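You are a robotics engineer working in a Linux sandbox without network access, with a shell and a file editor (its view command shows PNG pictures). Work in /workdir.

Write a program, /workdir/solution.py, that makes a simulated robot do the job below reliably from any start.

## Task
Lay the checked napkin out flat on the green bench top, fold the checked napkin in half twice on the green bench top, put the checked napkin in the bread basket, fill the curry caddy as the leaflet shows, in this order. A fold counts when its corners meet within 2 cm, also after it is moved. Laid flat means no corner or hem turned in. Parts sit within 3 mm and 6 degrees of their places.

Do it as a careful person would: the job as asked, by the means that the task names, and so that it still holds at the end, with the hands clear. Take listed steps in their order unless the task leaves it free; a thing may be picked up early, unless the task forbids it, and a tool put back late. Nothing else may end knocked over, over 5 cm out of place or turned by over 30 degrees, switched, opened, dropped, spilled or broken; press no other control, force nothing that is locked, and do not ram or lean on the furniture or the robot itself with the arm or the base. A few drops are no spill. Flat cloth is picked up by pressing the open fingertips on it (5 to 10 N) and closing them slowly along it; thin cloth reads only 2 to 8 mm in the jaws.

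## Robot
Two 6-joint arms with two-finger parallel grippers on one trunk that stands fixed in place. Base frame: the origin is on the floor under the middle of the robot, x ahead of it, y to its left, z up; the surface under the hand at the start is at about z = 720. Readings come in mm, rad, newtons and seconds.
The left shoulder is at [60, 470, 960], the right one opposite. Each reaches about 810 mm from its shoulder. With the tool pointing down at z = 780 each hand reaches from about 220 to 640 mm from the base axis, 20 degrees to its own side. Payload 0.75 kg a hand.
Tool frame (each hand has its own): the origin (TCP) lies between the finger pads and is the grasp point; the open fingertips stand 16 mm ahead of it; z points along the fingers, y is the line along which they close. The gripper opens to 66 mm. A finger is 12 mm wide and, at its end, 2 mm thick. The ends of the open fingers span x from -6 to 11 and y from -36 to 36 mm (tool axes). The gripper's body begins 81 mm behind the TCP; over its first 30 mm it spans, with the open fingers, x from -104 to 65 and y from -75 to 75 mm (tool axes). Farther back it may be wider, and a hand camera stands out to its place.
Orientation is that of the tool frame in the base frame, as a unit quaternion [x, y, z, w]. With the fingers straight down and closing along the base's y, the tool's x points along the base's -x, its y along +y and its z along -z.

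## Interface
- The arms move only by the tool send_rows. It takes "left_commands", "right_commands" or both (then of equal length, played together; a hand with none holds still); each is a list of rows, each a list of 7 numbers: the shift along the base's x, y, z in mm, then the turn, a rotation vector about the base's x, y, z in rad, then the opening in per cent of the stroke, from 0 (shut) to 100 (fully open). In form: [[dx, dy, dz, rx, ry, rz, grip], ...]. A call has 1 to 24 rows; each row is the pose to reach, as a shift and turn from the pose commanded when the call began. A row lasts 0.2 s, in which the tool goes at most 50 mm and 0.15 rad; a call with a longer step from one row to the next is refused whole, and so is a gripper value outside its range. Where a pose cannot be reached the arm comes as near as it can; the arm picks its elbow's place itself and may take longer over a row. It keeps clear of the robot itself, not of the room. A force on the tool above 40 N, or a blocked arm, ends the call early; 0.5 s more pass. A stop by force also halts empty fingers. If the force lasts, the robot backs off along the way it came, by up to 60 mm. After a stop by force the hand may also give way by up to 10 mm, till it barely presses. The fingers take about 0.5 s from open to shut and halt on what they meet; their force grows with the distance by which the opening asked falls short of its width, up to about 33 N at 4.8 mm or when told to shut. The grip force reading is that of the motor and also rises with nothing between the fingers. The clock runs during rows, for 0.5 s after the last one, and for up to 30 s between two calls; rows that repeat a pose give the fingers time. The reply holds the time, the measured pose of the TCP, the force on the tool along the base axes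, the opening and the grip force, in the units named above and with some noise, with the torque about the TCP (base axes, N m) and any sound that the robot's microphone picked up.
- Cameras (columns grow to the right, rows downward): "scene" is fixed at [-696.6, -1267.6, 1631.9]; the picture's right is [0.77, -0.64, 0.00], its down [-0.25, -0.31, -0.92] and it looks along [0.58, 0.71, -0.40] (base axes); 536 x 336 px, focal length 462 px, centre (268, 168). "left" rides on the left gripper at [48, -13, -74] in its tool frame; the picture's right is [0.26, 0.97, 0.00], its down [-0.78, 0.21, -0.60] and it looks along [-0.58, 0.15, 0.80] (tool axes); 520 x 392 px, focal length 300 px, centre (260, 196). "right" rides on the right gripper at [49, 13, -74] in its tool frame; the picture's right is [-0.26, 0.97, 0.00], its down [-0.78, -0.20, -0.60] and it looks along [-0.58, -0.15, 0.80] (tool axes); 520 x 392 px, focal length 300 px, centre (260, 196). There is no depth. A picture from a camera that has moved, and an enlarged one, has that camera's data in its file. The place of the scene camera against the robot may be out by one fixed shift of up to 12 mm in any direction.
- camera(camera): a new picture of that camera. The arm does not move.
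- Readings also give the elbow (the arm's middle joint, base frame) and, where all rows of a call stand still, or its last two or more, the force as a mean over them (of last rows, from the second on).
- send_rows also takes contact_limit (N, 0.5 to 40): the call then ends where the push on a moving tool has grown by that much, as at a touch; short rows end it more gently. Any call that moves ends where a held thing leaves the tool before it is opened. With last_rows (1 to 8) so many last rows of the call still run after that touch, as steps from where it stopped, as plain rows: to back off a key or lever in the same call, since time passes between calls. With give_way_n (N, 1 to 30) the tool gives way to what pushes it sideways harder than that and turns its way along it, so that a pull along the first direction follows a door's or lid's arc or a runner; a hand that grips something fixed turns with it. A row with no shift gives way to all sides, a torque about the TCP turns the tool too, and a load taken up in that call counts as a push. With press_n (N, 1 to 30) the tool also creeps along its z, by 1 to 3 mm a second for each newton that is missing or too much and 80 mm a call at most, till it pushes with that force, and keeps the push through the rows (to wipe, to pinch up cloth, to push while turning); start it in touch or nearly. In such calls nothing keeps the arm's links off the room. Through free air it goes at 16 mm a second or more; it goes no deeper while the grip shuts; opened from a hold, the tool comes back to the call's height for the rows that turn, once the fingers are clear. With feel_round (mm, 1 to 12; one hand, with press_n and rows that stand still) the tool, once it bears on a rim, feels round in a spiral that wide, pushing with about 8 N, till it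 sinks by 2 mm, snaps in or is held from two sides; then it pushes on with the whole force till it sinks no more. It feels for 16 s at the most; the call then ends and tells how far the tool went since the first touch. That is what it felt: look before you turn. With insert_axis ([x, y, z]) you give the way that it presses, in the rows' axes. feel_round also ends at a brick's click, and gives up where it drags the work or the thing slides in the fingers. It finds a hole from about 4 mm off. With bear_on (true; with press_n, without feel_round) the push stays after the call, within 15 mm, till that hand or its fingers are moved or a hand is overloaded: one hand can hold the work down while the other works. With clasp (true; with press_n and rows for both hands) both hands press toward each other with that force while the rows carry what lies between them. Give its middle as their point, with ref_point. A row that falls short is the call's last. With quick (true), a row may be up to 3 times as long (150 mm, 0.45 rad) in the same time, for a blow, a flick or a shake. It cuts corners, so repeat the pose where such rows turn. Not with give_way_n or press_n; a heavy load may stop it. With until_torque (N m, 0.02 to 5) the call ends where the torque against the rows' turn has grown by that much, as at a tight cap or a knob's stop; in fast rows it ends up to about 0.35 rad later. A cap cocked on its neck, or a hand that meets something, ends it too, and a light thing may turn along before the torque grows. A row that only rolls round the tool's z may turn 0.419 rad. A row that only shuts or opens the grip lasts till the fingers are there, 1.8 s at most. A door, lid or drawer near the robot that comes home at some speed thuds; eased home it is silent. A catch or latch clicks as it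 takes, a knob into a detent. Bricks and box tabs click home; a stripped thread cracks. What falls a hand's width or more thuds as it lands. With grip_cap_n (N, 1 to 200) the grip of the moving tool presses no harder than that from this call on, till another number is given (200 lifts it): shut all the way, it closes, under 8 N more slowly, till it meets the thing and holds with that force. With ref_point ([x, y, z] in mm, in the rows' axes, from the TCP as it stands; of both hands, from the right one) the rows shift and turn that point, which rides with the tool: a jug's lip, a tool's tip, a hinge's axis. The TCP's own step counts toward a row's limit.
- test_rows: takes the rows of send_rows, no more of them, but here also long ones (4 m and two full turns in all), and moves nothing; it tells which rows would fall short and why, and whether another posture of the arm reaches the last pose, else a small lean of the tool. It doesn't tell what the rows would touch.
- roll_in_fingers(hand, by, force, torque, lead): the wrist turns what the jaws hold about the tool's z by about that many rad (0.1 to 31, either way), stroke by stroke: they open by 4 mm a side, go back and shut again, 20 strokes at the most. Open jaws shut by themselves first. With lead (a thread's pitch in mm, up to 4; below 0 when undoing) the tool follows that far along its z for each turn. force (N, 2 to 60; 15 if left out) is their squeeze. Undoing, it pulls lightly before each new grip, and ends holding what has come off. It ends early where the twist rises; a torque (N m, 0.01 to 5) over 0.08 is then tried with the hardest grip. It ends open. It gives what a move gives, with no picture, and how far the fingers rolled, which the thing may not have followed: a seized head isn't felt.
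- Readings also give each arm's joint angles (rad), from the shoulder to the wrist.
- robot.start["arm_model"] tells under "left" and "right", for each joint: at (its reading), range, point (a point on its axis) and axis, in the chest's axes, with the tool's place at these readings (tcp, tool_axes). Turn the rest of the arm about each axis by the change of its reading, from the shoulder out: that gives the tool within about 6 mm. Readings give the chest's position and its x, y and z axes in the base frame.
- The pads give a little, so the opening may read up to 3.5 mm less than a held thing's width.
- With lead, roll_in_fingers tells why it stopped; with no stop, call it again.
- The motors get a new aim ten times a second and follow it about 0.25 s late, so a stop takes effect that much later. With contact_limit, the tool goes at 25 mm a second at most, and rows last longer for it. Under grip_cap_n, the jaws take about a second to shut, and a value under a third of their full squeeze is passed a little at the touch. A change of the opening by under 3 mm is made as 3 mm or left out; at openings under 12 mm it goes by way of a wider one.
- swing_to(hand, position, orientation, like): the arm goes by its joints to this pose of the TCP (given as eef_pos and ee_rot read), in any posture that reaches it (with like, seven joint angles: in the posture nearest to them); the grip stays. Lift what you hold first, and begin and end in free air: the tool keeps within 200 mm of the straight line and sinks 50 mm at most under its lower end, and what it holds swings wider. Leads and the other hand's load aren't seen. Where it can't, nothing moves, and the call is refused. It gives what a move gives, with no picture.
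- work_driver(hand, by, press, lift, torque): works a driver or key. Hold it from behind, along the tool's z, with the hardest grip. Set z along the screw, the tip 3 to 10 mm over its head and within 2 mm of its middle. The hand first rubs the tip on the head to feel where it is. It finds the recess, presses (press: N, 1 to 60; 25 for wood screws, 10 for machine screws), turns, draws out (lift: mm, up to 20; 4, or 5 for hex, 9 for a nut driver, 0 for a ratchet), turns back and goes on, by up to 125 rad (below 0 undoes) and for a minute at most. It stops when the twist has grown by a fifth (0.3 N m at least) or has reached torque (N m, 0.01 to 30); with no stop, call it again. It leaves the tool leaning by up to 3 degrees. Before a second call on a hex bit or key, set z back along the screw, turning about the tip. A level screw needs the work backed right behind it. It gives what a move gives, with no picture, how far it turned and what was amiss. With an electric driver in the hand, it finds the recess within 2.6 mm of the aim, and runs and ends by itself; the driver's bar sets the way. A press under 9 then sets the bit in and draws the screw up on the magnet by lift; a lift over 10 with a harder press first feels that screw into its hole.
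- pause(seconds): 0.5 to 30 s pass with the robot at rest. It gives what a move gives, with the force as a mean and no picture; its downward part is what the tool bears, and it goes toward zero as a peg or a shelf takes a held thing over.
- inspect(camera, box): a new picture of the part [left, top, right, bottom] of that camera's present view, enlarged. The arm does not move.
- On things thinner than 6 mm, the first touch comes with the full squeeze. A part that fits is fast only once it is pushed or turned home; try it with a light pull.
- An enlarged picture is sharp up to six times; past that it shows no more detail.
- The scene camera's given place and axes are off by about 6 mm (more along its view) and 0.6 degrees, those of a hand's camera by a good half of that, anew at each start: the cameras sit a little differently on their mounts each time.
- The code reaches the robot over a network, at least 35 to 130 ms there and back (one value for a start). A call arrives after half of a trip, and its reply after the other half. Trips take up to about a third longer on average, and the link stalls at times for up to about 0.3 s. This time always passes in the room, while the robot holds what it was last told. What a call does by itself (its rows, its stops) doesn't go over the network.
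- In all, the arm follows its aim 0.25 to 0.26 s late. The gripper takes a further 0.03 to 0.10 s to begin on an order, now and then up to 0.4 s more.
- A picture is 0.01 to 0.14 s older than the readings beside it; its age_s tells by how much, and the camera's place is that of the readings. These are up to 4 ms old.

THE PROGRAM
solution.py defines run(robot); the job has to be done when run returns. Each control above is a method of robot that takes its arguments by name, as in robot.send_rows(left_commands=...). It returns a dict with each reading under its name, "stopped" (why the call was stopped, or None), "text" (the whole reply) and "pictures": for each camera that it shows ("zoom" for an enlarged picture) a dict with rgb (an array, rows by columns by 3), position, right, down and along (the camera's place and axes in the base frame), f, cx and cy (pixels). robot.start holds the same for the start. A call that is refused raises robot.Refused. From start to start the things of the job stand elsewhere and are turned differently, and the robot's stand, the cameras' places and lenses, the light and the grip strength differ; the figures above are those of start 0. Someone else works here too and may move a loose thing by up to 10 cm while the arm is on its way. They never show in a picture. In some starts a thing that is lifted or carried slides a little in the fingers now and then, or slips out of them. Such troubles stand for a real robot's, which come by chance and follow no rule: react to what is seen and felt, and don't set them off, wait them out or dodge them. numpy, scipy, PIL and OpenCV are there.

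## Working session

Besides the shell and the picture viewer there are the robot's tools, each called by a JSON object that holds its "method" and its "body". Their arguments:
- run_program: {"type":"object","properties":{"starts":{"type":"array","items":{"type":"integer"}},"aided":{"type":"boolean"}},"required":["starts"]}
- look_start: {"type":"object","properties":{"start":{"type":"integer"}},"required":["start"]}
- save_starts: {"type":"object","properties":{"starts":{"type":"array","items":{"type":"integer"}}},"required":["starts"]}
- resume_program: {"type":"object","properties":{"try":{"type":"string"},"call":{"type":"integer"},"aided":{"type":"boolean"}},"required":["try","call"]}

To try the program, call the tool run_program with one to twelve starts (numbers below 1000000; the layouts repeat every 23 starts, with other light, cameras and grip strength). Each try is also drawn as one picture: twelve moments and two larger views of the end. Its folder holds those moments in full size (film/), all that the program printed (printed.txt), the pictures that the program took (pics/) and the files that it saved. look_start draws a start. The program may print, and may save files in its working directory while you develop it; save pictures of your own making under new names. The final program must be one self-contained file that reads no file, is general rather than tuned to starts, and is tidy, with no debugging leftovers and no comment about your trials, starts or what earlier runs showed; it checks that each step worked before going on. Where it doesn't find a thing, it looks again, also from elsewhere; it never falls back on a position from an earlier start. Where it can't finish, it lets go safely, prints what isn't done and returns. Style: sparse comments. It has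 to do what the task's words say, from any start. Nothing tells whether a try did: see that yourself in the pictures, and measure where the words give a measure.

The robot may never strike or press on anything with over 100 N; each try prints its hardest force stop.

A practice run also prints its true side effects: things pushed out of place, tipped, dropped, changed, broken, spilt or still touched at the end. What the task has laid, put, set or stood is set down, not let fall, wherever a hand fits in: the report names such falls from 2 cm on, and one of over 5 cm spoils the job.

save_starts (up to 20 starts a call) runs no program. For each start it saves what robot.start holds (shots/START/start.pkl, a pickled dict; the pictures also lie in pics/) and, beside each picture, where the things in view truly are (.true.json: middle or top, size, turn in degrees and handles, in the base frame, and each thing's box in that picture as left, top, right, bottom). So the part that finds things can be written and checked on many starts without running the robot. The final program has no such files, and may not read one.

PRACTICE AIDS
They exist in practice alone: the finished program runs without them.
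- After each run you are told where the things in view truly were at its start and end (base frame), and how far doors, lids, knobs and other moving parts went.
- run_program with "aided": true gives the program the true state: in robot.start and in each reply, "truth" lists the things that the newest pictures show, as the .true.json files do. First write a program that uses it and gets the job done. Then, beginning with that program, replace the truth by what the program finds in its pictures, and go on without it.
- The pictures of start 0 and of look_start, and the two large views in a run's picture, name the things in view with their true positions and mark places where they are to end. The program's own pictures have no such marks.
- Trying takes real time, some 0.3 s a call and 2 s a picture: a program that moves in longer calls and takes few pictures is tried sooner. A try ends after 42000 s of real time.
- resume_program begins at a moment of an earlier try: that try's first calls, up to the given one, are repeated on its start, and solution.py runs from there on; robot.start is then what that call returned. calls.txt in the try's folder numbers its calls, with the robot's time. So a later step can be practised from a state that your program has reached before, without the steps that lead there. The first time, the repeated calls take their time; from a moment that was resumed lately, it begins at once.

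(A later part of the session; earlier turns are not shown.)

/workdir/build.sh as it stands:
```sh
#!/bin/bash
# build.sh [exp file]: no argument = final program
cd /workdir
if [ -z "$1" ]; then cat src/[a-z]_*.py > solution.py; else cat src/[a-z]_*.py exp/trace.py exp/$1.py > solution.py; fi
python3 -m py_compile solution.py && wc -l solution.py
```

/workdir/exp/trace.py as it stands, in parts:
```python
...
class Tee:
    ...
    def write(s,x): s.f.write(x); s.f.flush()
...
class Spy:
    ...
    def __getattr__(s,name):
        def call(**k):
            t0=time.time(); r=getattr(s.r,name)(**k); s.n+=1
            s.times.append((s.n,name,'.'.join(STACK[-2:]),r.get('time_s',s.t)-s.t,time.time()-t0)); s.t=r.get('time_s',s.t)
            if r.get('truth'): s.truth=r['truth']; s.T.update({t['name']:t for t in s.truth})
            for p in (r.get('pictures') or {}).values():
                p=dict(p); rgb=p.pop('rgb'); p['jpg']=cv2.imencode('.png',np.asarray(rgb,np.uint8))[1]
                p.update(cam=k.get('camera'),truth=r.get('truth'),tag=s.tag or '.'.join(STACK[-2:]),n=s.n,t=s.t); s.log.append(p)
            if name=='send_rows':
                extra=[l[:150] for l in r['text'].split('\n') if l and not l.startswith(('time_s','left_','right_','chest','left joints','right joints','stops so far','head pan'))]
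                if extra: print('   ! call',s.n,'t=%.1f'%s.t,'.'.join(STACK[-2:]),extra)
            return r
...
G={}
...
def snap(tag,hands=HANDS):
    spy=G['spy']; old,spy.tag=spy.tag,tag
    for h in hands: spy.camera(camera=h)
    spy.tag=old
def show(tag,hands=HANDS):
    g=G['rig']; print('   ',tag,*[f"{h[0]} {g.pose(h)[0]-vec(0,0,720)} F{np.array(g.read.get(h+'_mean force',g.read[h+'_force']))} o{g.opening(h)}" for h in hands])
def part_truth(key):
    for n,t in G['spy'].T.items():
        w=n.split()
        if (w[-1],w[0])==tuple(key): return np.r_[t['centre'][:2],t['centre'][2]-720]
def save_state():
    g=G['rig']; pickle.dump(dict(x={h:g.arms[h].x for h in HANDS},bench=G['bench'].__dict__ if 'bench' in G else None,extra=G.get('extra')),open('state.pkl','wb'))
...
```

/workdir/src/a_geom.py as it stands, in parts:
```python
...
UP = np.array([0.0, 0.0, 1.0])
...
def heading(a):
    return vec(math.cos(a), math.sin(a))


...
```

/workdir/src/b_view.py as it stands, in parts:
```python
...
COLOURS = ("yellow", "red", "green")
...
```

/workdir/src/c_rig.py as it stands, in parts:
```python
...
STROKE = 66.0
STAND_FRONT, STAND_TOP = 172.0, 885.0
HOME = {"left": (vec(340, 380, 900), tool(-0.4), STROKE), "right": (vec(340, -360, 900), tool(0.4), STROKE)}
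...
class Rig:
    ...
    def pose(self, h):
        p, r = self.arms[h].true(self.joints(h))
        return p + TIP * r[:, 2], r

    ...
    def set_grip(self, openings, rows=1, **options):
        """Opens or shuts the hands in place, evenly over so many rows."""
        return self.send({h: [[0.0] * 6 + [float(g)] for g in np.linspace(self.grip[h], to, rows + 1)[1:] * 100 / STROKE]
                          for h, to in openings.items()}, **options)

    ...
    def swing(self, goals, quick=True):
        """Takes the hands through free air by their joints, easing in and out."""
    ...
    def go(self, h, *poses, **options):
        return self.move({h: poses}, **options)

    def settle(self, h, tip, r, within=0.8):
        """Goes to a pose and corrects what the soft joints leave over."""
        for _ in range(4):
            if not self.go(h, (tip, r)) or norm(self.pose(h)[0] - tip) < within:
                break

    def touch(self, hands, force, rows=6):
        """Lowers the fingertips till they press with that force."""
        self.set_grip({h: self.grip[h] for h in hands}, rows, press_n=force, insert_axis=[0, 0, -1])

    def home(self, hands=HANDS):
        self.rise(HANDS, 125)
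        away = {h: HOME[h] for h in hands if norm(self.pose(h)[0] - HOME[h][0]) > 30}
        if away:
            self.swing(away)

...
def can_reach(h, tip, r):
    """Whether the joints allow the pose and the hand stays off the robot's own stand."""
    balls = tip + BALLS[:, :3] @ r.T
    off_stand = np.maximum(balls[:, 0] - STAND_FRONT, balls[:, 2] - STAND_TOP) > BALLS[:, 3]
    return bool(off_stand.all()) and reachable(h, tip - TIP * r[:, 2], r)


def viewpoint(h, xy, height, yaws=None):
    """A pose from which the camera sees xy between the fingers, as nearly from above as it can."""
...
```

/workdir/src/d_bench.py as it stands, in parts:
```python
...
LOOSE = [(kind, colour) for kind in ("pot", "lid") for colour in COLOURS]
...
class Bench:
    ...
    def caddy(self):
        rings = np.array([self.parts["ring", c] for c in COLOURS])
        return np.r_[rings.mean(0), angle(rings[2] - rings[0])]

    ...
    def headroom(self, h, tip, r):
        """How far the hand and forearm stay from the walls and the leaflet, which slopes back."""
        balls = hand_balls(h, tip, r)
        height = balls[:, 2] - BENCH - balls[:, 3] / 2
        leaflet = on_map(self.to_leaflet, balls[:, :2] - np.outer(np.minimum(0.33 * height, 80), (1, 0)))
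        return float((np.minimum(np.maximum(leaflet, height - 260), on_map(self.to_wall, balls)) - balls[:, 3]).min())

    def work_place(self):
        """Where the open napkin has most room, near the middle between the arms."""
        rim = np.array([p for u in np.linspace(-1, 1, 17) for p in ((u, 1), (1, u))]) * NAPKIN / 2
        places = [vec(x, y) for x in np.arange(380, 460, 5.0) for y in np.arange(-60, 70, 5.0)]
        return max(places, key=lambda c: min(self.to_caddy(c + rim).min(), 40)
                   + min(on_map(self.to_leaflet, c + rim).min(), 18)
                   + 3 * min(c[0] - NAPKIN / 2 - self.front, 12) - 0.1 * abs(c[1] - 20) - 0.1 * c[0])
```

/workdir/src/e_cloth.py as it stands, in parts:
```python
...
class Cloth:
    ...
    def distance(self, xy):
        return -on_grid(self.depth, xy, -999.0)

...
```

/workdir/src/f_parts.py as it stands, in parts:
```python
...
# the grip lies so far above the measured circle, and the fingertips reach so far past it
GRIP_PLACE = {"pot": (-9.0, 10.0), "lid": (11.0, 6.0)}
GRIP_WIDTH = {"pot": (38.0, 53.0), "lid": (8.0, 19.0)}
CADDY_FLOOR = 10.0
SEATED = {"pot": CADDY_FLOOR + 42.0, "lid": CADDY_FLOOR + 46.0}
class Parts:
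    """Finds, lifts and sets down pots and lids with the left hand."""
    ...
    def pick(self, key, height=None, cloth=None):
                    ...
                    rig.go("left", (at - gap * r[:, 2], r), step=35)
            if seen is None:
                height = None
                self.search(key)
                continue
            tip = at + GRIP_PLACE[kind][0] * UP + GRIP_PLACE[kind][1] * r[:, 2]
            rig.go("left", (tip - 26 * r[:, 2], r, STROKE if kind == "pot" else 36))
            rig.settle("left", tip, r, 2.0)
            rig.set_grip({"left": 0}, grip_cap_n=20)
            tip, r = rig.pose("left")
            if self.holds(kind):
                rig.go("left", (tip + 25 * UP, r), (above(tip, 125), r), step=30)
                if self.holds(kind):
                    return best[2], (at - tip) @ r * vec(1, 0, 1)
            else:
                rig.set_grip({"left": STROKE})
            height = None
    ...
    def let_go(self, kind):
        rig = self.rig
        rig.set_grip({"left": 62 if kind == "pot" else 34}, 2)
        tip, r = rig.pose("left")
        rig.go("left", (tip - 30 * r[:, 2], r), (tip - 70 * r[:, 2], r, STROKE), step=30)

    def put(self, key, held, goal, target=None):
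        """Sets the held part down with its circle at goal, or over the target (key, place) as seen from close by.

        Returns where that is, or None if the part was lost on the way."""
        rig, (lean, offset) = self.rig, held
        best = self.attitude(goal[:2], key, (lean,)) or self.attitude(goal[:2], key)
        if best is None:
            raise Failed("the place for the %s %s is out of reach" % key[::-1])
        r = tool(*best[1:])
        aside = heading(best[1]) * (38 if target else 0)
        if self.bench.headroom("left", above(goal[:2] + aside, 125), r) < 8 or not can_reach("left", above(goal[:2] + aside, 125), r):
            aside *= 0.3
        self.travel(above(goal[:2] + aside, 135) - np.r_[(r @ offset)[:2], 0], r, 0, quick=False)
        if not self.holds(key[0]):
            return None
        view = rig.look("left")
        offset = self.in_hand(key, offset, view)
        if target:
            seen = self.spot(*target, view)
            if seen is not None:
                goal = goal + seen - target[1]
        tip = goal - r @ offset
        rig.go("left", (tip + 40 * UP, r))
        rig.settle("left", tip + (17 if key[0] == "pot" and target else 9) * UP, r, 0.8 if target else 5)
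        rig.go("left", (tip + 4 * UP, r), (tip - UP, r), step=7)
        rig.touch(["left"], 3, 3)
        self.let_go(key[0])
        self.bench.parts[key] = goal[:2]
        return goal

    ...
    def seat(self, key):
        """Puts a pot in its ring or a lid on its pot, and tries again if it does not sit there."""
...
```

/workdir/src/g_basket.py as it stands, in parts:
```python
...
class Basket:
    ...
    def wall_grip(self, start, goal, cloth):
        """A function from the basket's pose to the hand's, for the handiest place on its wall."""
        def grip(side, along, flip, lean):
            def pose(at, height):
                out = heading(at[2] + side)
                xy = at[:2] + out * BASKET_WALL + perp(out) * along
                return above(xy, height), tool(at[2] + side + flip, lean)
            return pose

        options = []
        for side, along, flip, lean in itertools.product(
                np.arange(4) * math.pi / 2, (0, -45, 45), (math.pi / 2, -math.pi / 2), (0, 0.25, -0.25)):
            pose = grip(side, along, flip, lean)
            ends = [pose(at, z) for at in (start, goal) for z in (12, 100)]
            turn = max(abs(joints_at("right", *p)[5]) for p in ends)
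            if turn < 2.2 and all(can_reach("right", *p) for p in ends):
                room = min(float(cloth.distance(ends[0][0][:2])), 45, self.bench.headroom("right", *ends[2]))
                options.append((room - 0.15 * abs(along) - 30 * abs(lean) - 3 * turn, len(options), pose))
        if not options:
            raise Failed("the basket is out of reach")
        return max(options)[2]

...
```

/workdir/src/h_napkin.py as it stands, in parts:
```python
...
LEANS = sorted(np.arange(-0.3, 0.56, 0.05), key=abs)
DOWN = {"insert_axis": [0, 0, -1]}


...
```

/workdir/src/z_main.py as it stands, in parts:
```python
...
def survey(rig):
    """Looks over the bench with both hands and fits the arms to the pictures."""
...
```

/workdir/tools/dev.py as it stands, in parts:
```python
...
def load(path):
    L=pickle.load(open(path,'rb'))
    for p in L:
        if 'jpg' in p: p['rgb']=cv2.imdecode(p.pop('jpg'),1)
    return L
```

View /workdir/view/a.png

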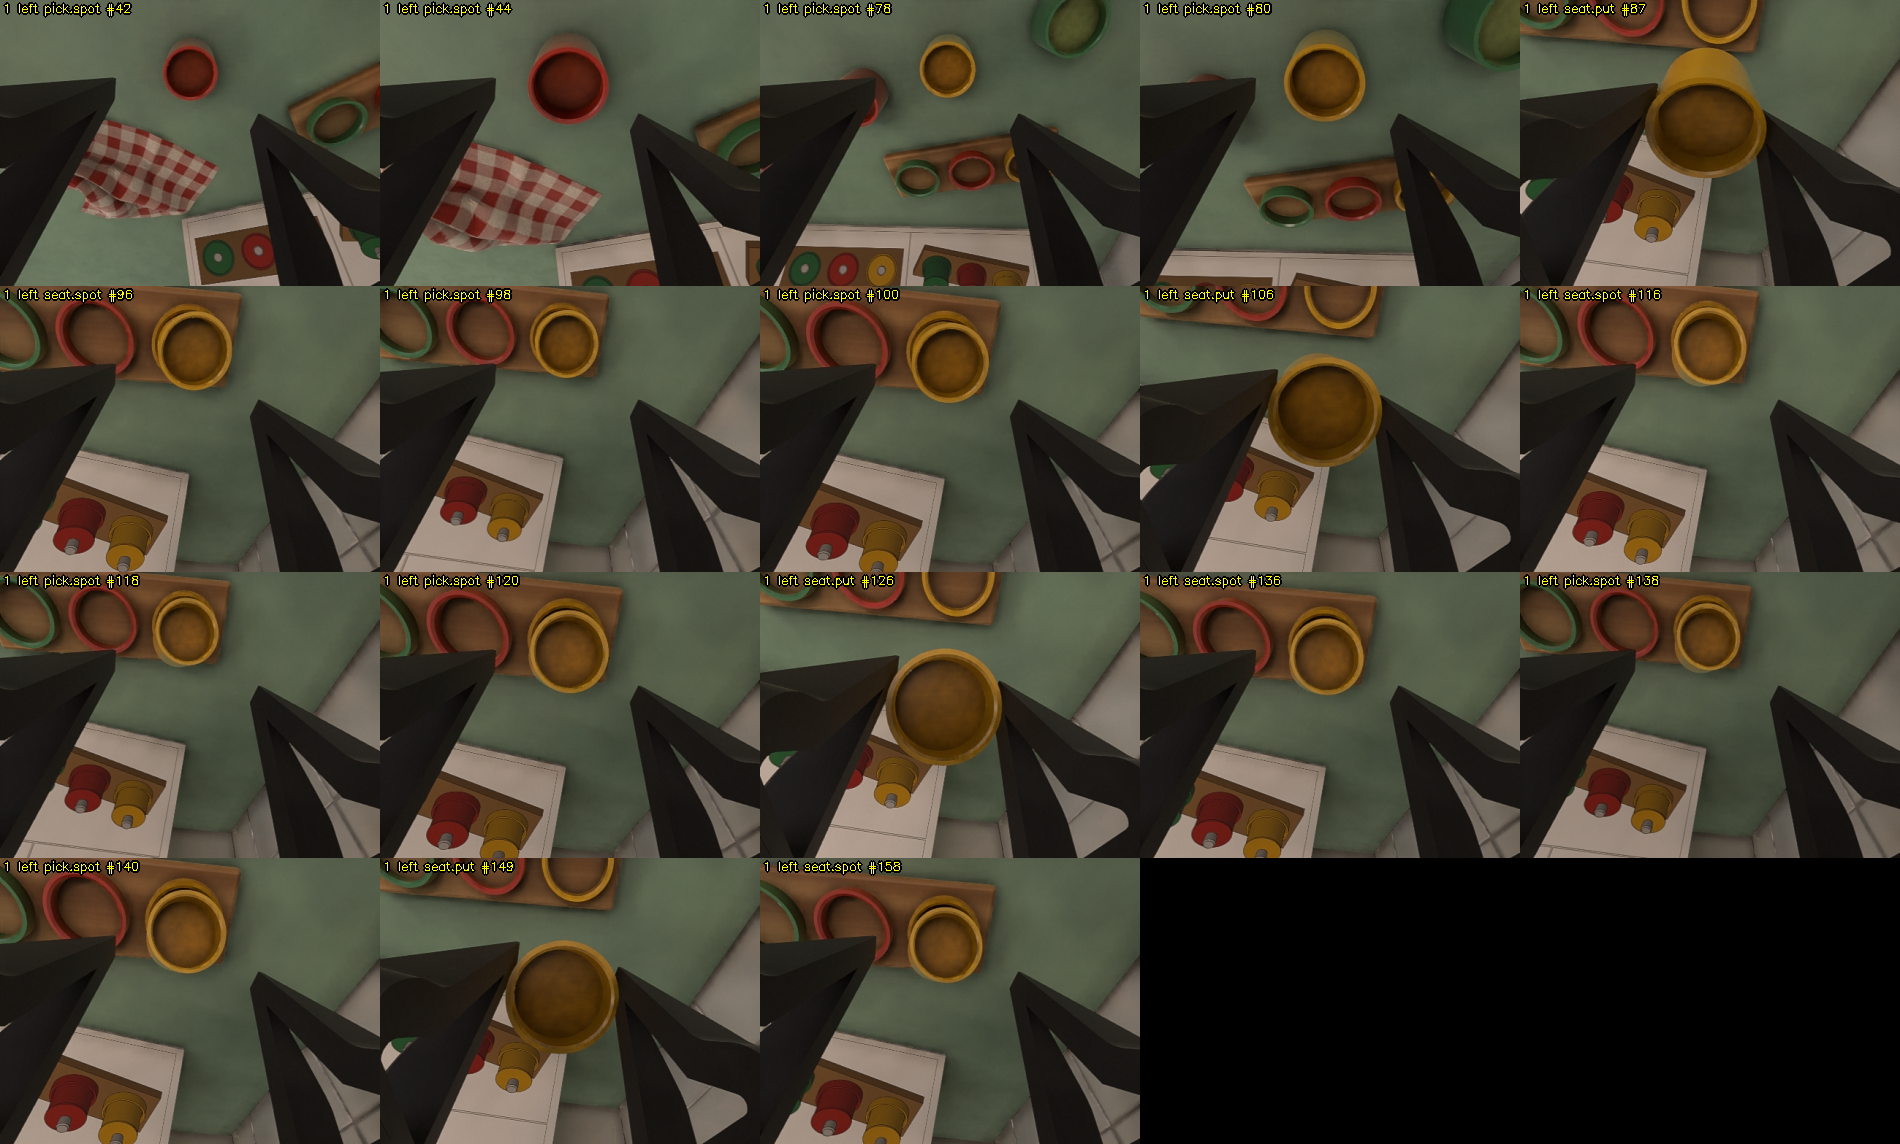

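View /workdir/runs/017_start7/film.png

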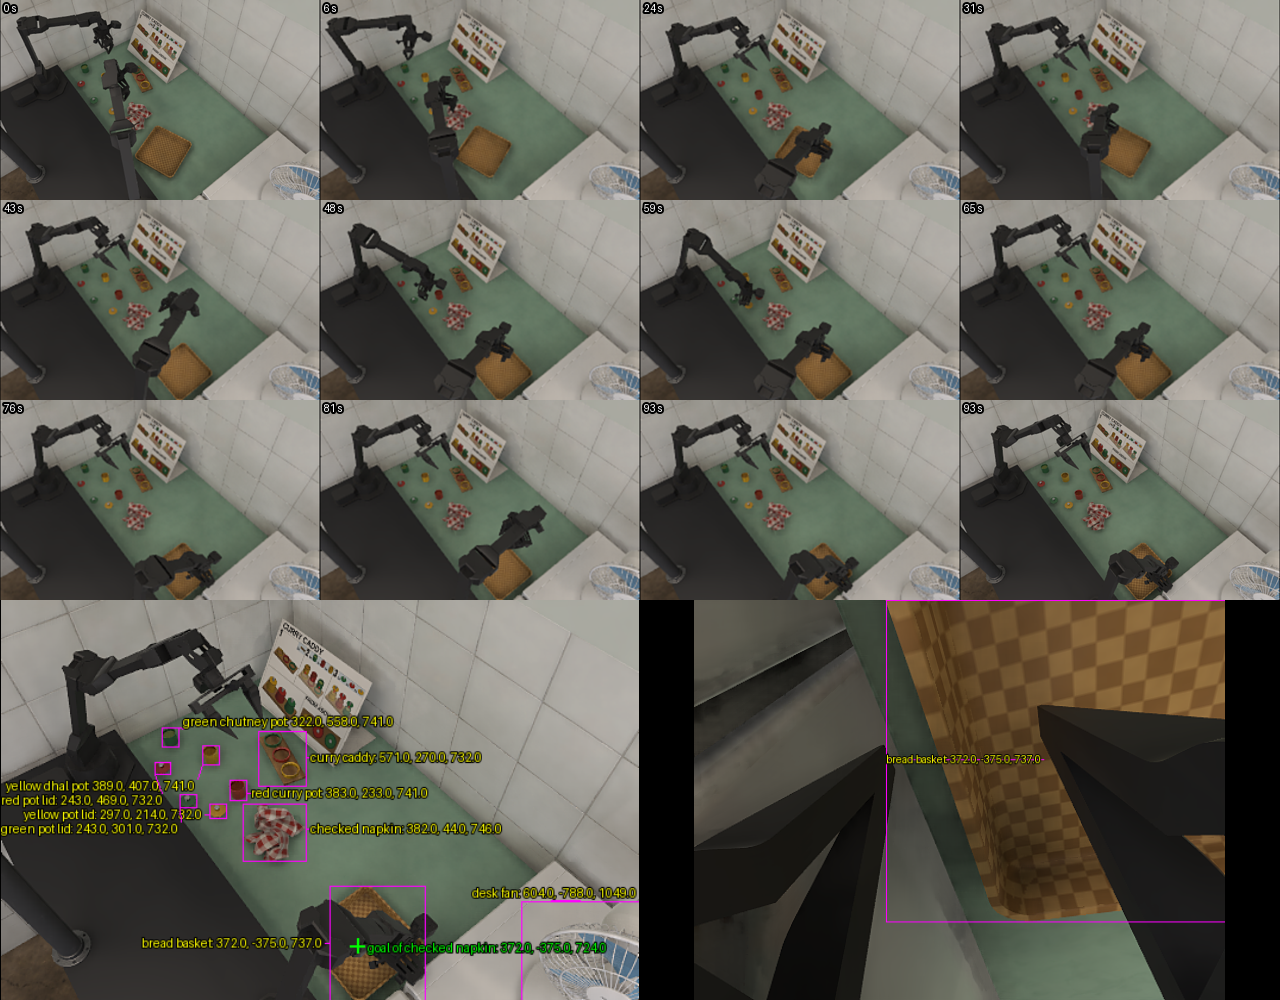

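```bash
cd /workdir && for s in 0 2 4 10; do echo == $s; grep -E "ring|touch|seat|in_hand|^  spot|!" runs/017_start$s/log.txt | grep -v "put #" | cut -c1-150 | sed -n 1,26p; done; python3 - <<'E'
import pickle,collections
T=pickle.load(open('/workdir/runs/017_start1/times.pkl','rb'))
a=collections.defaultdict(lambda:[0,0,0])
for n,name,tag,dt,rt in T: a[name][0]+=1;a[name][1]+=dt;a[name][2]+=rt
print(dict(a))
E
```

```text
== 0
    touch l [273.8  54.2  -0.8] F[-2.6  4.3  7.8] o60.1
    in_hand #63-63 t=78 ((lid yellow) [-1.6 -0.   4.8] _) -> [ 0.7 -0.5  4.8]
    touch l [457.9 272.5   8. ] F[-2.4  0.4  2. ] o14.6
   in_hand #95-95 t=118 ((pot yellow) [  0.2  -0.  -21.1] _) -> [  0.6  -0.7 -20. ]
   spot #95-95 t=118 ((ring yellow) [389.2 492.9 744. ] _) -> [388.3 492.7 747.3]
    touch l [388.5 493.2  32. ] F[-0.7  0.1  3.7] o47.4
  spot #101-102 t=125 ((pot yellow) [388.3 492.7 775.3]) -> [388.4 492.7 773.2]
 seat #85-102 t=125 ((pot yellow)) -> None
   in_hand #113-113 t=135 ((pot red) [  2.5   0.  -20.2] _) -> [  2.1  -0.1 -19.1]
   spot #113-113 t=135 ((ring red) [384.8 421.3 744. ] _) -> [384.9 421.1 745.7]
    touch l [382.  425.4  40.7] F[-5.  -1.7  6.8] o47.1
  spot #122-123 t=145 ((pot red) [384.9 421.1 773.7]) -> [385.4 421.8 773.1]
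 seat #102-123 t=145 ((pot red)) -> None
   in_hand #133-133 t=154 ((pot green) [ -0.2   0.  -20.9] _) -> [  0.3   0.1 -20.4]
   spot #133-133 t=154 ((ring green) [380.3 349.5 744. ] _) -> [380.4 349.5 740.7]
    touch l [379.2 351.5  32.2] F[ 0.5 -0.7  5.3] o47.1
  spot #139-140 t=161 ((pot green) [380.4 349.5 768.7]) -> [379.8 351.1 773.4]
   in_hand #150-150 t=169 ((pot green) [ -1.3   0.  -21. ] _) -> [  0.7  -0.9 -22.4]
   spot #150-150 t=169 ((ring green) [380.3 349.5 744. ] _) -> [377.2 350.5 739.5]
    touch l [377.1 350.6  27.1] F[-3.2  2.3  4.5] o47.1
  spot #159-160 t=178 ((pot green) [377.2 350.5 767.5]) -> [370.  355.9 771.3]
   in_hand #171-171 t=187 ((pot green) [ -1.4   0.  -21. ] _) -> [ -1.4   0.  -21. ]
   spot #171-171 t=187 ((ring green) [380.3 349.5 744. ] _) -> [375.9 350.1 739.5]
    touch l [376.7 349.   30.8] F[1.4 1.5 5.5] o46.8
  spot #180-181 t=196 ((pot green) [375.9 350.1 767.5]) -> [368.4 355.7 770.8]
   in_hand #191-191 t=204 ((pot green) [ -0.5   0.  -19.7] _) -> [ -0.5   0.  -19.7]
== 2
    in_hand #47-47 t=53 ((pot red) [ -1.1   0.  -20.5] _) -> [ -0.4  -0.1 -21.1]
    touch l [372.6 273.4  20.7] F[-3.6  1.1  4.5] o47.1
   in_hand #87-87 t=106 ((pot yellow) [  0.9   0.  -20.8] _) -> [  0.5   0.5 -17.8]
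   spot #87-87 t=106 ((ring yellow) [441.7 513.8 744. ] _) -> [441.3 512.9 748.5]
    touch l [441.1 513.3  41.9] F[-2.8 -0.9  6.9] o47.1
  spot #95-96 t=115 ((pot yellow) [441.3 512.9 776.5]) -> [441.4 513.6 775.2]
 seat #68-96 t=115 ((pot yellow)) -> None
   in_hand #109-109 t=128 ((pot red) [ -1.4   0.  -18.8] _) -> [ -2.3   0.  -20.2]
   spot #109-109 t=128 ((ring red) [513.2 511.7 744. ] _) -> [513.4 511.7 747.4]
    touch l [512.2 510.8  42.1] F[-2.6 -0.3  5.7] o47.1
  spot #118-119 t=137 ((pot red) [513.4 511.7 775.4]) -> [506.2 512.8 780.1]
   in_hand #129-129 t=146 ((pot red) [ -1.6  -0.  -21.3] _) -> [ -0.1  -0.  -17.4]
   spot #129-129 t=146 ((ring red) [513.2 511.7 744. ] _) -> [513.2 511.7 747.5]
    touch l [513.6 510.9  45. ] F[-1.   1.   7.6] o47.1
  spot #138-139 t=155 ((pot red) [513.2 511.7 775.5]) -> [506.3 512.9 779.9]
   in_hand #152-152 t=166 ((pot red) [  1.3  -0.  -19.4] _) -> [  0.5   1.1 -19.5]
   spot #152-152 t=166 ((ring red) [513.2 511.7 744. ] _) -> [513.2 512.2 747.5]
    touch l [517.2 510.7  42.7] F[-0.1 -1.3  7.8] o47.1
  spot #161-162 t=176 ((pot red) [513.2 512.2 775.5]) -> [507.6 514.4 778.2]
   in_hand #172-172 t=184 ((pot red) [ -2.    0.  -21.1] _) -> [ -1.7   0.4 -17.9]
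   spot #172-172 t=184 ((ring red) [513.2 511.7 744. ] _) -> [513.8 512.7 747. ]
    touch l [513.4 511.4  40.6] F[-0.3 -1.5  4.7] o46.8
  spot #181-182 t=192 ((pot red) [513.8 512.7 775. ]) -> [507.1 513.4 777.5]
 seat #96-182 t=192 ((pot red)) -> EXC
    self.seat(key)
  File "solution.py", line 1022, in seat
== 4
    in_hand #47-47 t=56 ((lid yellow) [1.  0.  4.4] _) -> [ 1.5 -1.3  3.2]
    touch l [470.5 274.2  10.7] F[-4.   2.5  4.5] o14.0
   ! call 55 t=66.9 make_room.look ['left hand out of reach, approached as far as the arm can: row 8 (row 8: the arm is stretched; short by 11.0 mm an
   in_hand #81-81 t=103 ((pot yellow) [ -0.6   0.  -20.7] _) -> [ -0.   -1.1 -20.4]
   spot #81-81 t=103 ((ring yellow) [569.3 325.3 744. ] _) -> [569.5 325.8 744.5]
    touch l [571.1 326.5  43.6] F[-3.6  1.6  7.1] o47.2
  spot #90-91 t=112 ((pot yellow) [569.5 325.8 772.5]) -> [568.7 326.5 774.9]
 seat #71-91 t=112 ((pot yellow)) -> None
   in_hand #101-101 t=123 ((pot red) [ -0.4   0.  -20.2] _) -> [ -0.   -1.6 -20. ]
   spot #101-101 t=123 ((ring red) [543.2 392.3 744. ] _) -> [541.8 392.3 750. ]
    touch l [543.9 392.7  44.5] F[-3.9  1.   6. ] o46.9
  spot #110-111 t=133 ((pot red) [541.8 392.3 778. ]) -> [541.7 391.9 775.5]
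 seat #91-111 t=133 ((pot red)) -> None
   in_hand #121-121 t=144 ((pot green) [ -1.7   0.  -20.7] _) -> [ -1.8  -1.9 -20.5]
   spot #121-121 t=144 ((ring green) [514.5 458.2 744. ] _) -> [515.5 458.4 747.1]
    touch l [517.6 460.5  45.3] F[-0.6 -1.   7.7] o47.2
  spot #130-131 t=153 ((pot green) [515.5 458.4 775.1]) -> [508.2 460.6 777.5]
   in_hand #141-141 t=162 ((pot green) [ -1.3  -0.  -21.6] _) -> [ -1.3  -0.  -21.6]
   spot #141-141 t=162 ((ring green) [514.5 458.2 744. ] _) -> [515.3 458.  747.7]
    touch l [515.3 459.7  42. ] F[-0.6  1.4  7.4] o47.2
  spot #150-151 t=172 ((pot green) [515.3 458.  775.7]) -> [507.5 459.4 781.7]
   in_hand #161-161 t=181 ((pot green) [ -1.5  -0.  -19.7] _) -> [ -1.5  -0.  -19.7]
   spot #161-161 t=181 ((ring green) [514.5 458.2 744. ] _) -> [515.2 457.5 747.5]
    touch l [514.1 459.3  43.9] F[-1.8 -0.3  4.9] o46.9
  spot #170-171 t=190 ((pot green) [515.2 457.5 775.5]) -> [506.9 459.3 781.6]
   in_hand #181-181 t=199 ((pot green) [ -0.5  -0.  -20.5] _) -> [ -8.3   0.7 -21.6]
== 10
    in_hand #47-47 t=59 ((lid yellow) [ 0.6 -0.   4.3] _) -> [ 1.4 -0.6  3.4]
    touch l [303.6 270.4  11. ] F[-1.5  2.   6.3] o14.2
    in_hand #64-64 t=76 ((lid red) [3.  0.  4.1] _) -> [ 3.9 -0.5  2.8]
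    touch l [399.  269.5  10.8] F[-2.5  1.5  5.5] o14.2
   in_hand #97-97 t=120 ((pot yellow) [ -1.   -0.  -20.4] _) -> [  0.   -0.6 -19.9]
   spot #97-97 t=120 ((ring yellow) [501.4 401.6 744. ] _) -> [500.7 400.5 750.1]
    touch l [499.8 401.7  42.7] F[-2.4 -0.3  6.5] o47.2
  spot #106-107 t=130 ((pot yellow) [500.7 400.5 778.1]) -> [501.4 400.4 776.4]
 seat #85-107 t=130 ((pot yellow)) -> None
   in_hand #118-118 t=141 ((pot red) [ -0.    0.  -20.9] _) -> [  0.4  -0.7 -20.1]
   spot #118-118 t=141 ((ring red) [500.4 329.6 744. ] _) -> [499.3 329.3 749.8]
    touch l [500.9 328.6  44.2] F[-1.4  1.6  5.9] o47.2
  spot #127-128 t=151 ((pot red) [499.3 329.3 777.8]) -> [499.8 330.1 776. ]
 seat #107-128 t=151 ((pot red)) -> None
   in_hand #138-138 t=162 ((pot green) [  0.1   0.  -20.8] _) -> [  0.9  -0.4 -19. ]
   spot #138-138 t=162 ((ring green) [497.4 257.8 744. ] _) -> [498.  256.7 744.3]
    touch l [500.2 255.1  45.1] F[-3.6  0.8  7.4] o47.4
  spot #147-148 t=172 ((pot green) [498.  256.7 772.3]) -> [494.3 263.4 779.2]
   in_hand #158-158 t=181 ((pot green) [ -0.6  -0.  -18.9] _) -> [ -0.6  -0.  -18.9]
   spot #158-158 t=181 ((ring green) [497.4 257.8 744. ] _) -> [497.3 256.5 745.6]
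    touch l [498.3 256.3  50.5] F[-1.8 -0.2 10.6] o46.6
  spot #167-168 t=191 ((pot green) [497.3 256.5 773.6]) -> [493.  261.7 781.8]
   in_hand #179-179 t=201 ((pot green) [ -0.3  -0.  -21.5] _) -> [ -0.3  -0.  -21.5]
   spot #179-179 t=201 ((ring green) [497.4 257.8 744. ] _) -> [498.  256.2 744.7]
    touch l [500.6 255.7  44.6] F[-1.4  0.2  7.4] o46.5
  spot #188-189 t=211 ((pot green) [498.  256.2 772.7]) -> [492.2 260.3 780.8]
{'camera': [42, 0.0, 46.98800253868103], 'send_rows': [112, 165.2, 507.1688642501831], 'inspect': [4, 0.0, 7.379048585891724]}
```

```bash
cd /workdir
python3 - <<'E'
import re
s=open('/workdir/src/f_parts.py').read()
s=s.replace("CADDY_FLOOR = 10.0","CADDY_FLOOR = 12.0")
s=s.replace('GRIP_PLACE = {"pot": (-9.0, 10.0), "lid": (11.0, 6.0)}','GRIP_PLACE = {"pot": (-12.0, 11.0), "lid": (11.0, 6.0)}\n# how deep each part goes into its seat\nSEAT_DEPTH = {"pot": 12.0, "lid": 5.0}')
s=s.replace('grip_cap_n=20)','grip_cap_n=30)')
old=s[s.index('        rig.go("left", (tip + 40 * UP, r))'):s.index('        self.let_go(key[0])\n        self.bench.parts[key] = goal[:2]')]
new='''        gap = 5 + (SEAT_DEPTH[key[0]] if target else 0)
        rig.go("left", (tip + (gap + 25) * UP, r))
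        rig.settle("left", tip + gap * UP, r, 0.7 if target else 5)
        self.lower(key[0], tip[2], bool(target))
'''
s=s.replace(old,new)
s=s.replace('''    def put(self, key''','''    def lower(self, kind, height, snug):
        """Lowers the part till it bears, and feels for its seat if it stays on the rim."""
        rig = self.rig
        rig.touch(["left"], 3, 8)
        if snug and rig.pose("left")[0][2] > height + SEAT_DEPTH[kind] / 2:
            rig.set_grip({"left": 0}, 2, press_n=6, feel_round=4, **DOWN)

    def put(self, key''')
open('/workdir/src/f_parts.py','w').write(s)
s=open('/workdir/src/h_napkin.py').read()
s=s.replace('DOWN = {"insert_axis": [0, 0, -1]}\n','')
open('/workdir/src/h_napkin.py','w').write(s)
s=open('/workdir/src/c_rig.py').read()
s=s.replace('STAND_FRONT,','DOWN = {"insert_axis": [0, 0, -1]}\nSTAND_FRONT,',1).replace('press_n=force, insert_axis=[0, 0, -1])','press_n=force, **DOWN)')
open('/workdir/src/c_rig.py','w').write(s)
s=open('/workdir/src/g_basket.py').read()
s=s.replace('''            if turn < 2.2 and all(can_reach("right", *p) for p in ends):
                room = min(float(cloth.distance(ends[0][0][:2])), 45, self.bench.headroom("right", *ends[2]))
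''','''            if turn < 2.2 and all(can_reach("right", *p) and self.bench.headroom("right", *p) > 10 for p in ends):
                room = min(float(cloth.distance(ends[0][0][:2])), 45)
''')
open('/workdir/src/g_basket.py','w').write(s)
s=open('/workdir/exp/trace.py').read()
s=s.replace("l[:150] for l in","l[:260] for l in")
s+='''
def caddy_truth():
    for n,t in G['spy'].T.items():
        if n.endswith('caddy'): return {c:np.array(t['centre'][:2])+(k-1)*72*heading(math.radians(t['yaw'])) for k,c in enumerate(COLOURS)}
'''
open('/workdir/exp/trace.py','w').write(s)
E
cat > exp/t2.py <<'E'
_lower=Parts.lower
def lower(self,kind,height,snug):
    def tr(tag):
        snap(tag,['left']); key=G['key']; t=part_truth(key); under=caddy_truth()[key[1]] if kind=='pot' else part_truth(('pot',key[1]))[:2]
        r=self.rig.pose('left')[1]; print('     TRUE',tag,key,'off',t[:2]-under,'tool',(np.r_[t[:2]-under,0]@r)[:2],'z',t[2],'want tip z %.1f'%(height-720)); show(tag,['left'])
    if snug: tr('hover')
    _lower(self,kind,height,snug)
    if snug: tr('down')
Parts.lower=lower
def body(rig):
    G['bench']=bench=survey(rig); print('survey t=%.0f'%G['spy'].t,len(bench.parts),bench.front,bench.work_place(),bench.basket); save_state()
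    parts=Parts(rig,bench); rig.home()
    for key in LOOSE:
        G['key']=key
        try: parts.seat(key)
        except Failed as e: print('FAILED',e); rig.set_grip({'left':66})
    rig.home(); 
    rig.swing({'left':viewpoint('left',bench.caddy()[:2],260)}); snap('end',['left'])
E
sed -i 's/grip_cap_n.)==20/grip_cap_n\x27)==30/' tools/mock.py; grep -n "==30" tools/mock.py; ./build.sh t2; python3 tools/mock.py 1 2>&1 | tail -3; grep -A12 Traceback /tmp/mock_start1/log.txt | head -30; grep -c TRUE /tmp/mock_start1/log.txt
```

```text
30:        if k.get('grip_cap_n')==30: s.w=46. if s.g['left']>50 else 13.
1538 solution.py
MOCK near limit left [280.  493.5 749.5] [-0.2  0.2  2.6  0.4  0.3 -2.1]
MOCK near limit left [280.  493.5 749.5] [-0.2  0.2  2.6  0.4  0.3 -2.1]
mock time 469.49999999999824
40
```

{"method": "run_program", "body": {"starts": [1,2,4,7,9,10], "aided": true}}

```text
start 1: the program ran to its end; ended at 366 s after 299 calls; force stops 0; side effects: none; picture: runs/018_start1/film.png
truly, at the start (base frame, mm): checked napkin middle [491.0, 12.0, 736.0], its own corners [[390.0, 54.0, 721.0], [454.0, -44.0, 721.0], [602.0, -44.0, 721.0], [570.0, 167.0, 721.0]], 35% lying open; green bench top top [590.0, 63.0, 720.0], turned -90.0 degrees; roti basket top [425.0, -248.0, 724.0], turned -69.0 degrees; curry caddy middle [535.0, 383.0, 732.0], turned -82.0 degrees; yellow dhal pot middle [399.0, 363.0, 741.0], turned -122.0 degrees; yellow pot lid middle [291.0, 274.0, 732.0], turned 116.0 degrees; red curry pot middle [423.0, 189.0, 741.0], turned -35.0 degrees; red pot lid middle [280.0, 496.0, 732.0], turned 16.0 degrees; green chutney pot middle [371.0, 466.0, 741.0], turned -122.0 degrees; green pot lid middle [310.0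, 367.0, 732.0], turned -85.0 degrees; bread basket middle [425.0, -248.0, 737.0], turned -69.0 degrees
truly, at the end (base frame, mm): checked napkin middle [491.0, 12.0, 736.0], its own corners [[390.0, 54.0, 721.0], [454.0, -44.0, 721.0], [602.0, -44.0, 721.0], [570.0, 167.0, 721.0]], 35% lying open; green bench top top [590.0, 63.0, 720.0], turned -90.0 degrees; curry caddy middle [536.0, 382.0, 732.0], turned -82.0 degrees; yellow dhal pot middle [526.0, 453.0, 753.0], turned -105.0 degrees; yellow pot lid middle [525.0, 453.0, 780.0], turned 141.0 degrees; red curry pot middle [536.0, 382.0, 753.0], turned -40.0 degrees; red pot lid middle [536.0, 383.0, 780.0], turned 116.0 degrees; green chutney pot middle [546.0, 310.0, 753.0], turned -160.0 degrees; green pot lid middle [546.0, 311.0, 780.0], turned -78.0 degrees; bread basket middle [425.0, -248.0, 737.0], turned -69.0 degrees; leaflet middle [763.0, 271.0, 853.0], turned -95.0 degrees

start 2: the program ran to its end; ended at 401 s after 322 calls; force stops 0; side effects: none; picture: runs/018_start2/film.png
truly, at the start (base frame, mm): checked napkin middle [413.0, 53.0, 741.0], its own corners [[310.0, 75.0, 721.0], [386.0, 5.0, 720.0], [525.0, 5.0, 721.0], [408.0, 103.0, 734.0]], 21% lying open; green bench top top [540.0, 113.0, 720.0], turned -90.0 degrees; roti basket top [484.0, -252.0, 724.0], turned -122.0 degrees; curry caddy middle [513.0, 512.0, 732.0], turned -1.0 degrees; yellow dhal pot middle [266.0, 585.0, 741.0], turned 102.0 degrees; yellow pot lid middle [543.0, 352.0, 732.0], turned -40.0 degrees; red curry pot middle [372.0, 245.0, 741.0], turned -47.0 degrees; red pot lid middle [266.0, 352.0, 732.0], turned 79.0 degrees; green chutney pot middle [330.0, 497.0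, 741.0], turned 140.0 degrees; green pot lid middle [243.0, 464.0, 732.0], turned -87.0 degrees; bread basket middle [484.0, -252.0, 737.0], turned -122.0 degrees
truly, at the end (base frame, mm): checked napkin middle [413.0, 53.0, 741.0], its own corners [[310.0, 75.0, 721.0], [386.0, 5.0, 720.0], [525.0, 5.0, 721.0], [408.0, 103.0, 734.0]], 21% lying open; green bench top top [540.0, 113.0, 720.0], turned -90.0 degrees; roti basket top [484.0, -252.0, 724.0], turned -122.0 degrees; curry caddy middle [492.0, 520.0, 732.0], turned 0.0 degrees; yellow dhal pot middle [420.0, 520.0, 753.0], turned 107.0 degrees; yellow pot lid middle [421.0, 519.0, 780.0], turned -14.0 degrees; red curry pot middle [491.0, 519.0, 753.0], turned -10.0 degrees; red pot lid middle [506.0, 465.0, 738.0], turned -138.0 degrees; green chutney pot middle [564.0, 519.0, 753.0], turned 141.0 degrees; green pot lid middle [584.0, 510.0, 786.0], turned -79.0 degrees; bread basket middle [484.0, -252.0, 737.0], turned -122.0 degrees; leaflet middle [771.0, 406.0, 853.0], turned -89.0 degrees

start 4: the program ran to its end; ended at 604 s after 456 calls; force stops 0; side effects: none; picture: runs/018_start4/film.png
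truly, at the start (base frame, mm): checked napkin middle [442.0, 44.0, 740.0], its own corners [[331.0, 49.0, 721.0], [405.0, -35.0, 721.0], [536.0, -22.0, 721.0], [422.0, 104.0, 722.0]], 22% lying open; green bench top top [590.0, 63.0, 720.0], turned -90.0 degrees; roti basket top [416.0, -272.0, 724.0], turned -80.0 degrees; curry caddy middle [546.0, 392.0, 732.0], turned 112.0 degrees; yellow dhal pot middle [361.0, 393.0, 741.0], turned 100.0 degrees; yellow pot lid middle [291.0, 159.0, 732.0], turned -17.0 degrees; red curry pot middle [381.0, 294.0, 741.0], turned -109.0 degrees; red pot lid middle [379.0, 591.0, 732.0], turned -169.0 degrees; green chutney pot middle [367.0, 511.0, 741.0], turned 15.0 degrees; green pot lid middle [284.0, 303.0, 732.0], turned 18.0 degrees; bread basket middle [416.0, -272.0, 737.0], turned -80.0 degrees
truly, at the end (base frame, mm): checked napkin middle [442.0, 44.0, 740.0], its own corners [[331.0, 49.0, 721.0], [405.0, -35.0, 721.0], [536.0, -22.0, 721.0], [422.0, 104.0, 722.0]], 22% lying open; green bench top top [590.0, 63.0, 720.0], turned -90.0 degrees; roti basket top [416.0, -272.0, 724.0], turned -80.0 degrees; curry caddy middle [531.0, 387.0, 732.0], turned 107.0 degrees; yellow dhal pot middle [615.0, 261.0, 744.0], turned 20.0 degrees; yellow pot lid middle [553.0, 319.0, 747.0], turned 38.0 degrees; red curry pot middle [531.0, 387.0, 753.0], turned -111.0 degrees; red pot lid middle [550.0, 394.0, 786.0], turned -152.0 degrees; green chutney pot middle [511.0, 456.0, 753.0], turned -40.0 degrees; green pot lid middle [511.0, 456.0, 780.0], turned 54.0 degrees; leaflet middle [745.0, 408.0, 853.0], turned -92.0 degrees; bread basket middle [416.0, -272.0, 737.0], turned -80.0 degrees

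start 7: the program ran to its end; ended at 457 s after 375 calls; force stops 0; side effects: none; picture: runs/018_start7/film.png
truly, at the start (base frame, mm): checked napkin middle [382.0, 44.0, 746.0], its own corners [[304.0, 88.0, 721.0], [358.0, -7.0, 721.0], [472.0, 5.0, 721.0], [349.0, 89.0, 729.0]], 18% lying open; green bench top top [540.0, 63.0, 720.0], turned -90.0 degrees; roti basket top [369.0, -233.0, 724.0], turned -68.0 degrees; curry caddy middle [571.0, 270.0, 732.0], turned 78.0 degrees; yellow dhal pot middle [389.0, 407.0, 741.0], turned -100.0 degrees; yellow pot lid middle [293.0, 161.0, 732.0], turned -43.0 degrees; red curry pot middle [383.0, 233.0, 741.0], turned -50.0 degrees; red pot lid middle [243.0, 469.0, 732.0], turned -17.0 degrees; green chutney pot middle [322.0, 558.0, 741.0], turned -45.0 degrees; green pot lid middle [243.0, 301.0, 732.0], turned -52.0 degrees; bread basket middle [369.0, -233.0, 737.0], turned -68.0 degrees; leaflet middle [762.0, 353.0, 853.0], turned -87.0 degrees
truly, at the end (base frame, mm): checked napkin middle [382.0, 44.0, 746.0], its own corners [[304.0, 88.0, 721.0], [358.0, -7.0, 721.0], [472.0, 5.0, 721.0], [349.0, 89.0, 729.0]], 18% lying open; green bench top top [540.0, 63.0, 720.0], turned -90.0 degrees; curry caddy middle [570.0, 267.0, 732.0], turned 79.0 degrees; yellow dhal pot middle [555.0, 196.0, 753.0], turned -110.0 degrees; yellow pot lid middle [555.0, 197.0, 780.0], turned -30.0 degrees; red curry pot middle [570.0, 267.0, 753.0], turned -69.0 degrees; red pot lid middle [573.0, 267.0, 783.0], turned -27.0 degrees; green chutney pot middle [584.0, 338.0, 753.0], turned -22.0 degrees; green pot lid middle [584.0, 338.0, 780.0], turned -155.0 degrees; leaflet middle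 [762.0, 353.0, 853.0], turned -87.0 degrees; bread basket middle [369.0, -233.0, 737.0], turned -68.0 degrees

start 9: the program ran to its end; ended at 717 s after 498 calls; force stops 5, the hardest at 60 N; side effects: none; picture: runs/018_start9/film.png
truly, at the start (base frame, mm): checked napkin middle [428.0, 55.0, 740.0], its own corners [[346.0, 93.0, 721.0], [414.0, -16.0, 721.0], [519.0, 15.0, 721.0], [438.0, 212.0, 721.0]], 30% lying open; green bench top top [590.0, 63.0, 720.0], turned -90.0 degrees; roti basket top [529.0, -328.0, 724.0], turned -121.0 degrees; curry caddy middle [485.0, 378.0, 732.0], turned -90.0 degrees; yellow dhal pot middle [577.0, 269.0, 741.0], turned -45.0 degrees; yellow pot lid middle [379.0, 166.0, 732.0], turned -133.0 degrees; red curry pot middle [393.0, 257.0, 741.0], turned -94.0 degrees; red pot lid middle [309.0, 306.0, 732.0], turned -131.0 degrees; green chutney pot middle [381.0, 406.0, 741.0], turned 83.0 degrees; green pot lid middle [342.0, 556.0, 732.0], turned 64.0 degrees; bread basket middle [529.0, -328.0, 737.0], turned -121.0 degrees
truly, at the end (base frame, mm): checked napkin middle [428.0, 55.0, 740.0], its own corners [[346.0, 93.0, 721.0], [414.0, -16.0, 721.0], [519.0, 15.0, 721.0], [438.0, 212.0, 721.0]], 30% lying open; green bench top top [590.0, 63.0, 720.0], turned -90.0 degrees; roti basket top [529.0, -328.0, 724.0], turned -121.0 degrees; curry caddy middle [474.0, 392.0, 732.0], turned -90.0 degrees; yellow dhal pot middle [474.0, 463.0, 753.0], turned 2.0 degrees; yellow pot lid middle [579.0, 410.0, 733.0], turned 73.0 degrees; red curry pot middle [474.0, 392.0, 753.0], turned -94.0 degrees; red pot lid middle [566.0, 329.0, 733.0], turned -72.0 degrees; green chutney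 pot middle [474.0, 319.0, 753.0], turned 105.0 degrees; green pot lid middle [469.0, 302.0, 786.0], turned 62.0 degrees; leaflet middle [743.0, 388.0, 853.0], turned -95.0 degrees; bread basket middle [529.0, -328.0, 737.0], turned -121.0 degrees

start 10: the program ran to its end; ended at 314 s after 246 calls; force stops 0; side effects: none; picture: runs/018_start10/film.png
truly, at the start (base frame, mm): checked napkin middle [444.0, 55.0, 739.0], its own corners [[378.0, 92.0, 725.0], [399.0, -36.0, 721.0], [522.0, -16.0, 721.0], [476.0, 213.0, 738.0]], 26% lying open; green bench top top [590.0, 63.0, 720.0], turned -90.0 degrees; roti basket top [521.0, -205.0, 724.0], turned -56.0 degrees; curry caddy middle [507.0, 327.0, 732.0], turned -92.0 degrees; yellow dhal pot middle [356.0, 362.0, 741.0], turned -79.0 degrees; yellow pot lid middle [280.0, 109.0, 732.0], turned 7.0 degrees; red curry pot middle [387.0, 446.0, 741.0], turned -147.0 degrees; red pot lid middle [385.0, 225.0, 732.0], turned 159.0 degrees; green chutney pot middle [311.0, 576.0, 741.0], turned -25.0 degrees; green pot lid middle [485.0, 525.0, 732.0], turned -61.0 degrees; bread basket middle [521.0, -205.0, 737.0], turned -56.0 degrees
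truly, at the end (base frame, mm): checked napkin middle [444.0, 55.0, 739.0], its own corners [[378.0, 92.0, 725.0], [399.0, -36.0, 721.0], [522.0, -16.0, 721.0], [476.0, 213.0, 738.0]], 26% lying open; green bench top top [590.0, 63.0, 720.0], turned -90.0 degrees; roti basket top [521.0, -205.0, 724.0], turned -56.0 degrees; curry caddy middle [507.0, 326.0, 732.0], turned -92.0 degrees; yellow dhal pot middle [510.0, 398.0, 753.0], turned -101.0 degrees; yellow pot lid middle [513.0, 399.0, 783.0], turned 38.0 degrees; red curry pot middle [507.0, 325.0, 753.0], turned 165.0 degrees; red pot lid middle [508.0, 326.0, 780.0], turned 169.0 degrees; green chutney pot middle [506.0, 253.0, 753.0], turned 14.0 degrees; green pot lid middle [508.0, 254.0, 783.0], turned -108.0 degrees; leaflet middle [735.0, 288.0, 853.0], turned -93.0 degrees; bread basket middle [521.0, -205.0, 737.0], turned -56.0 degrees
```

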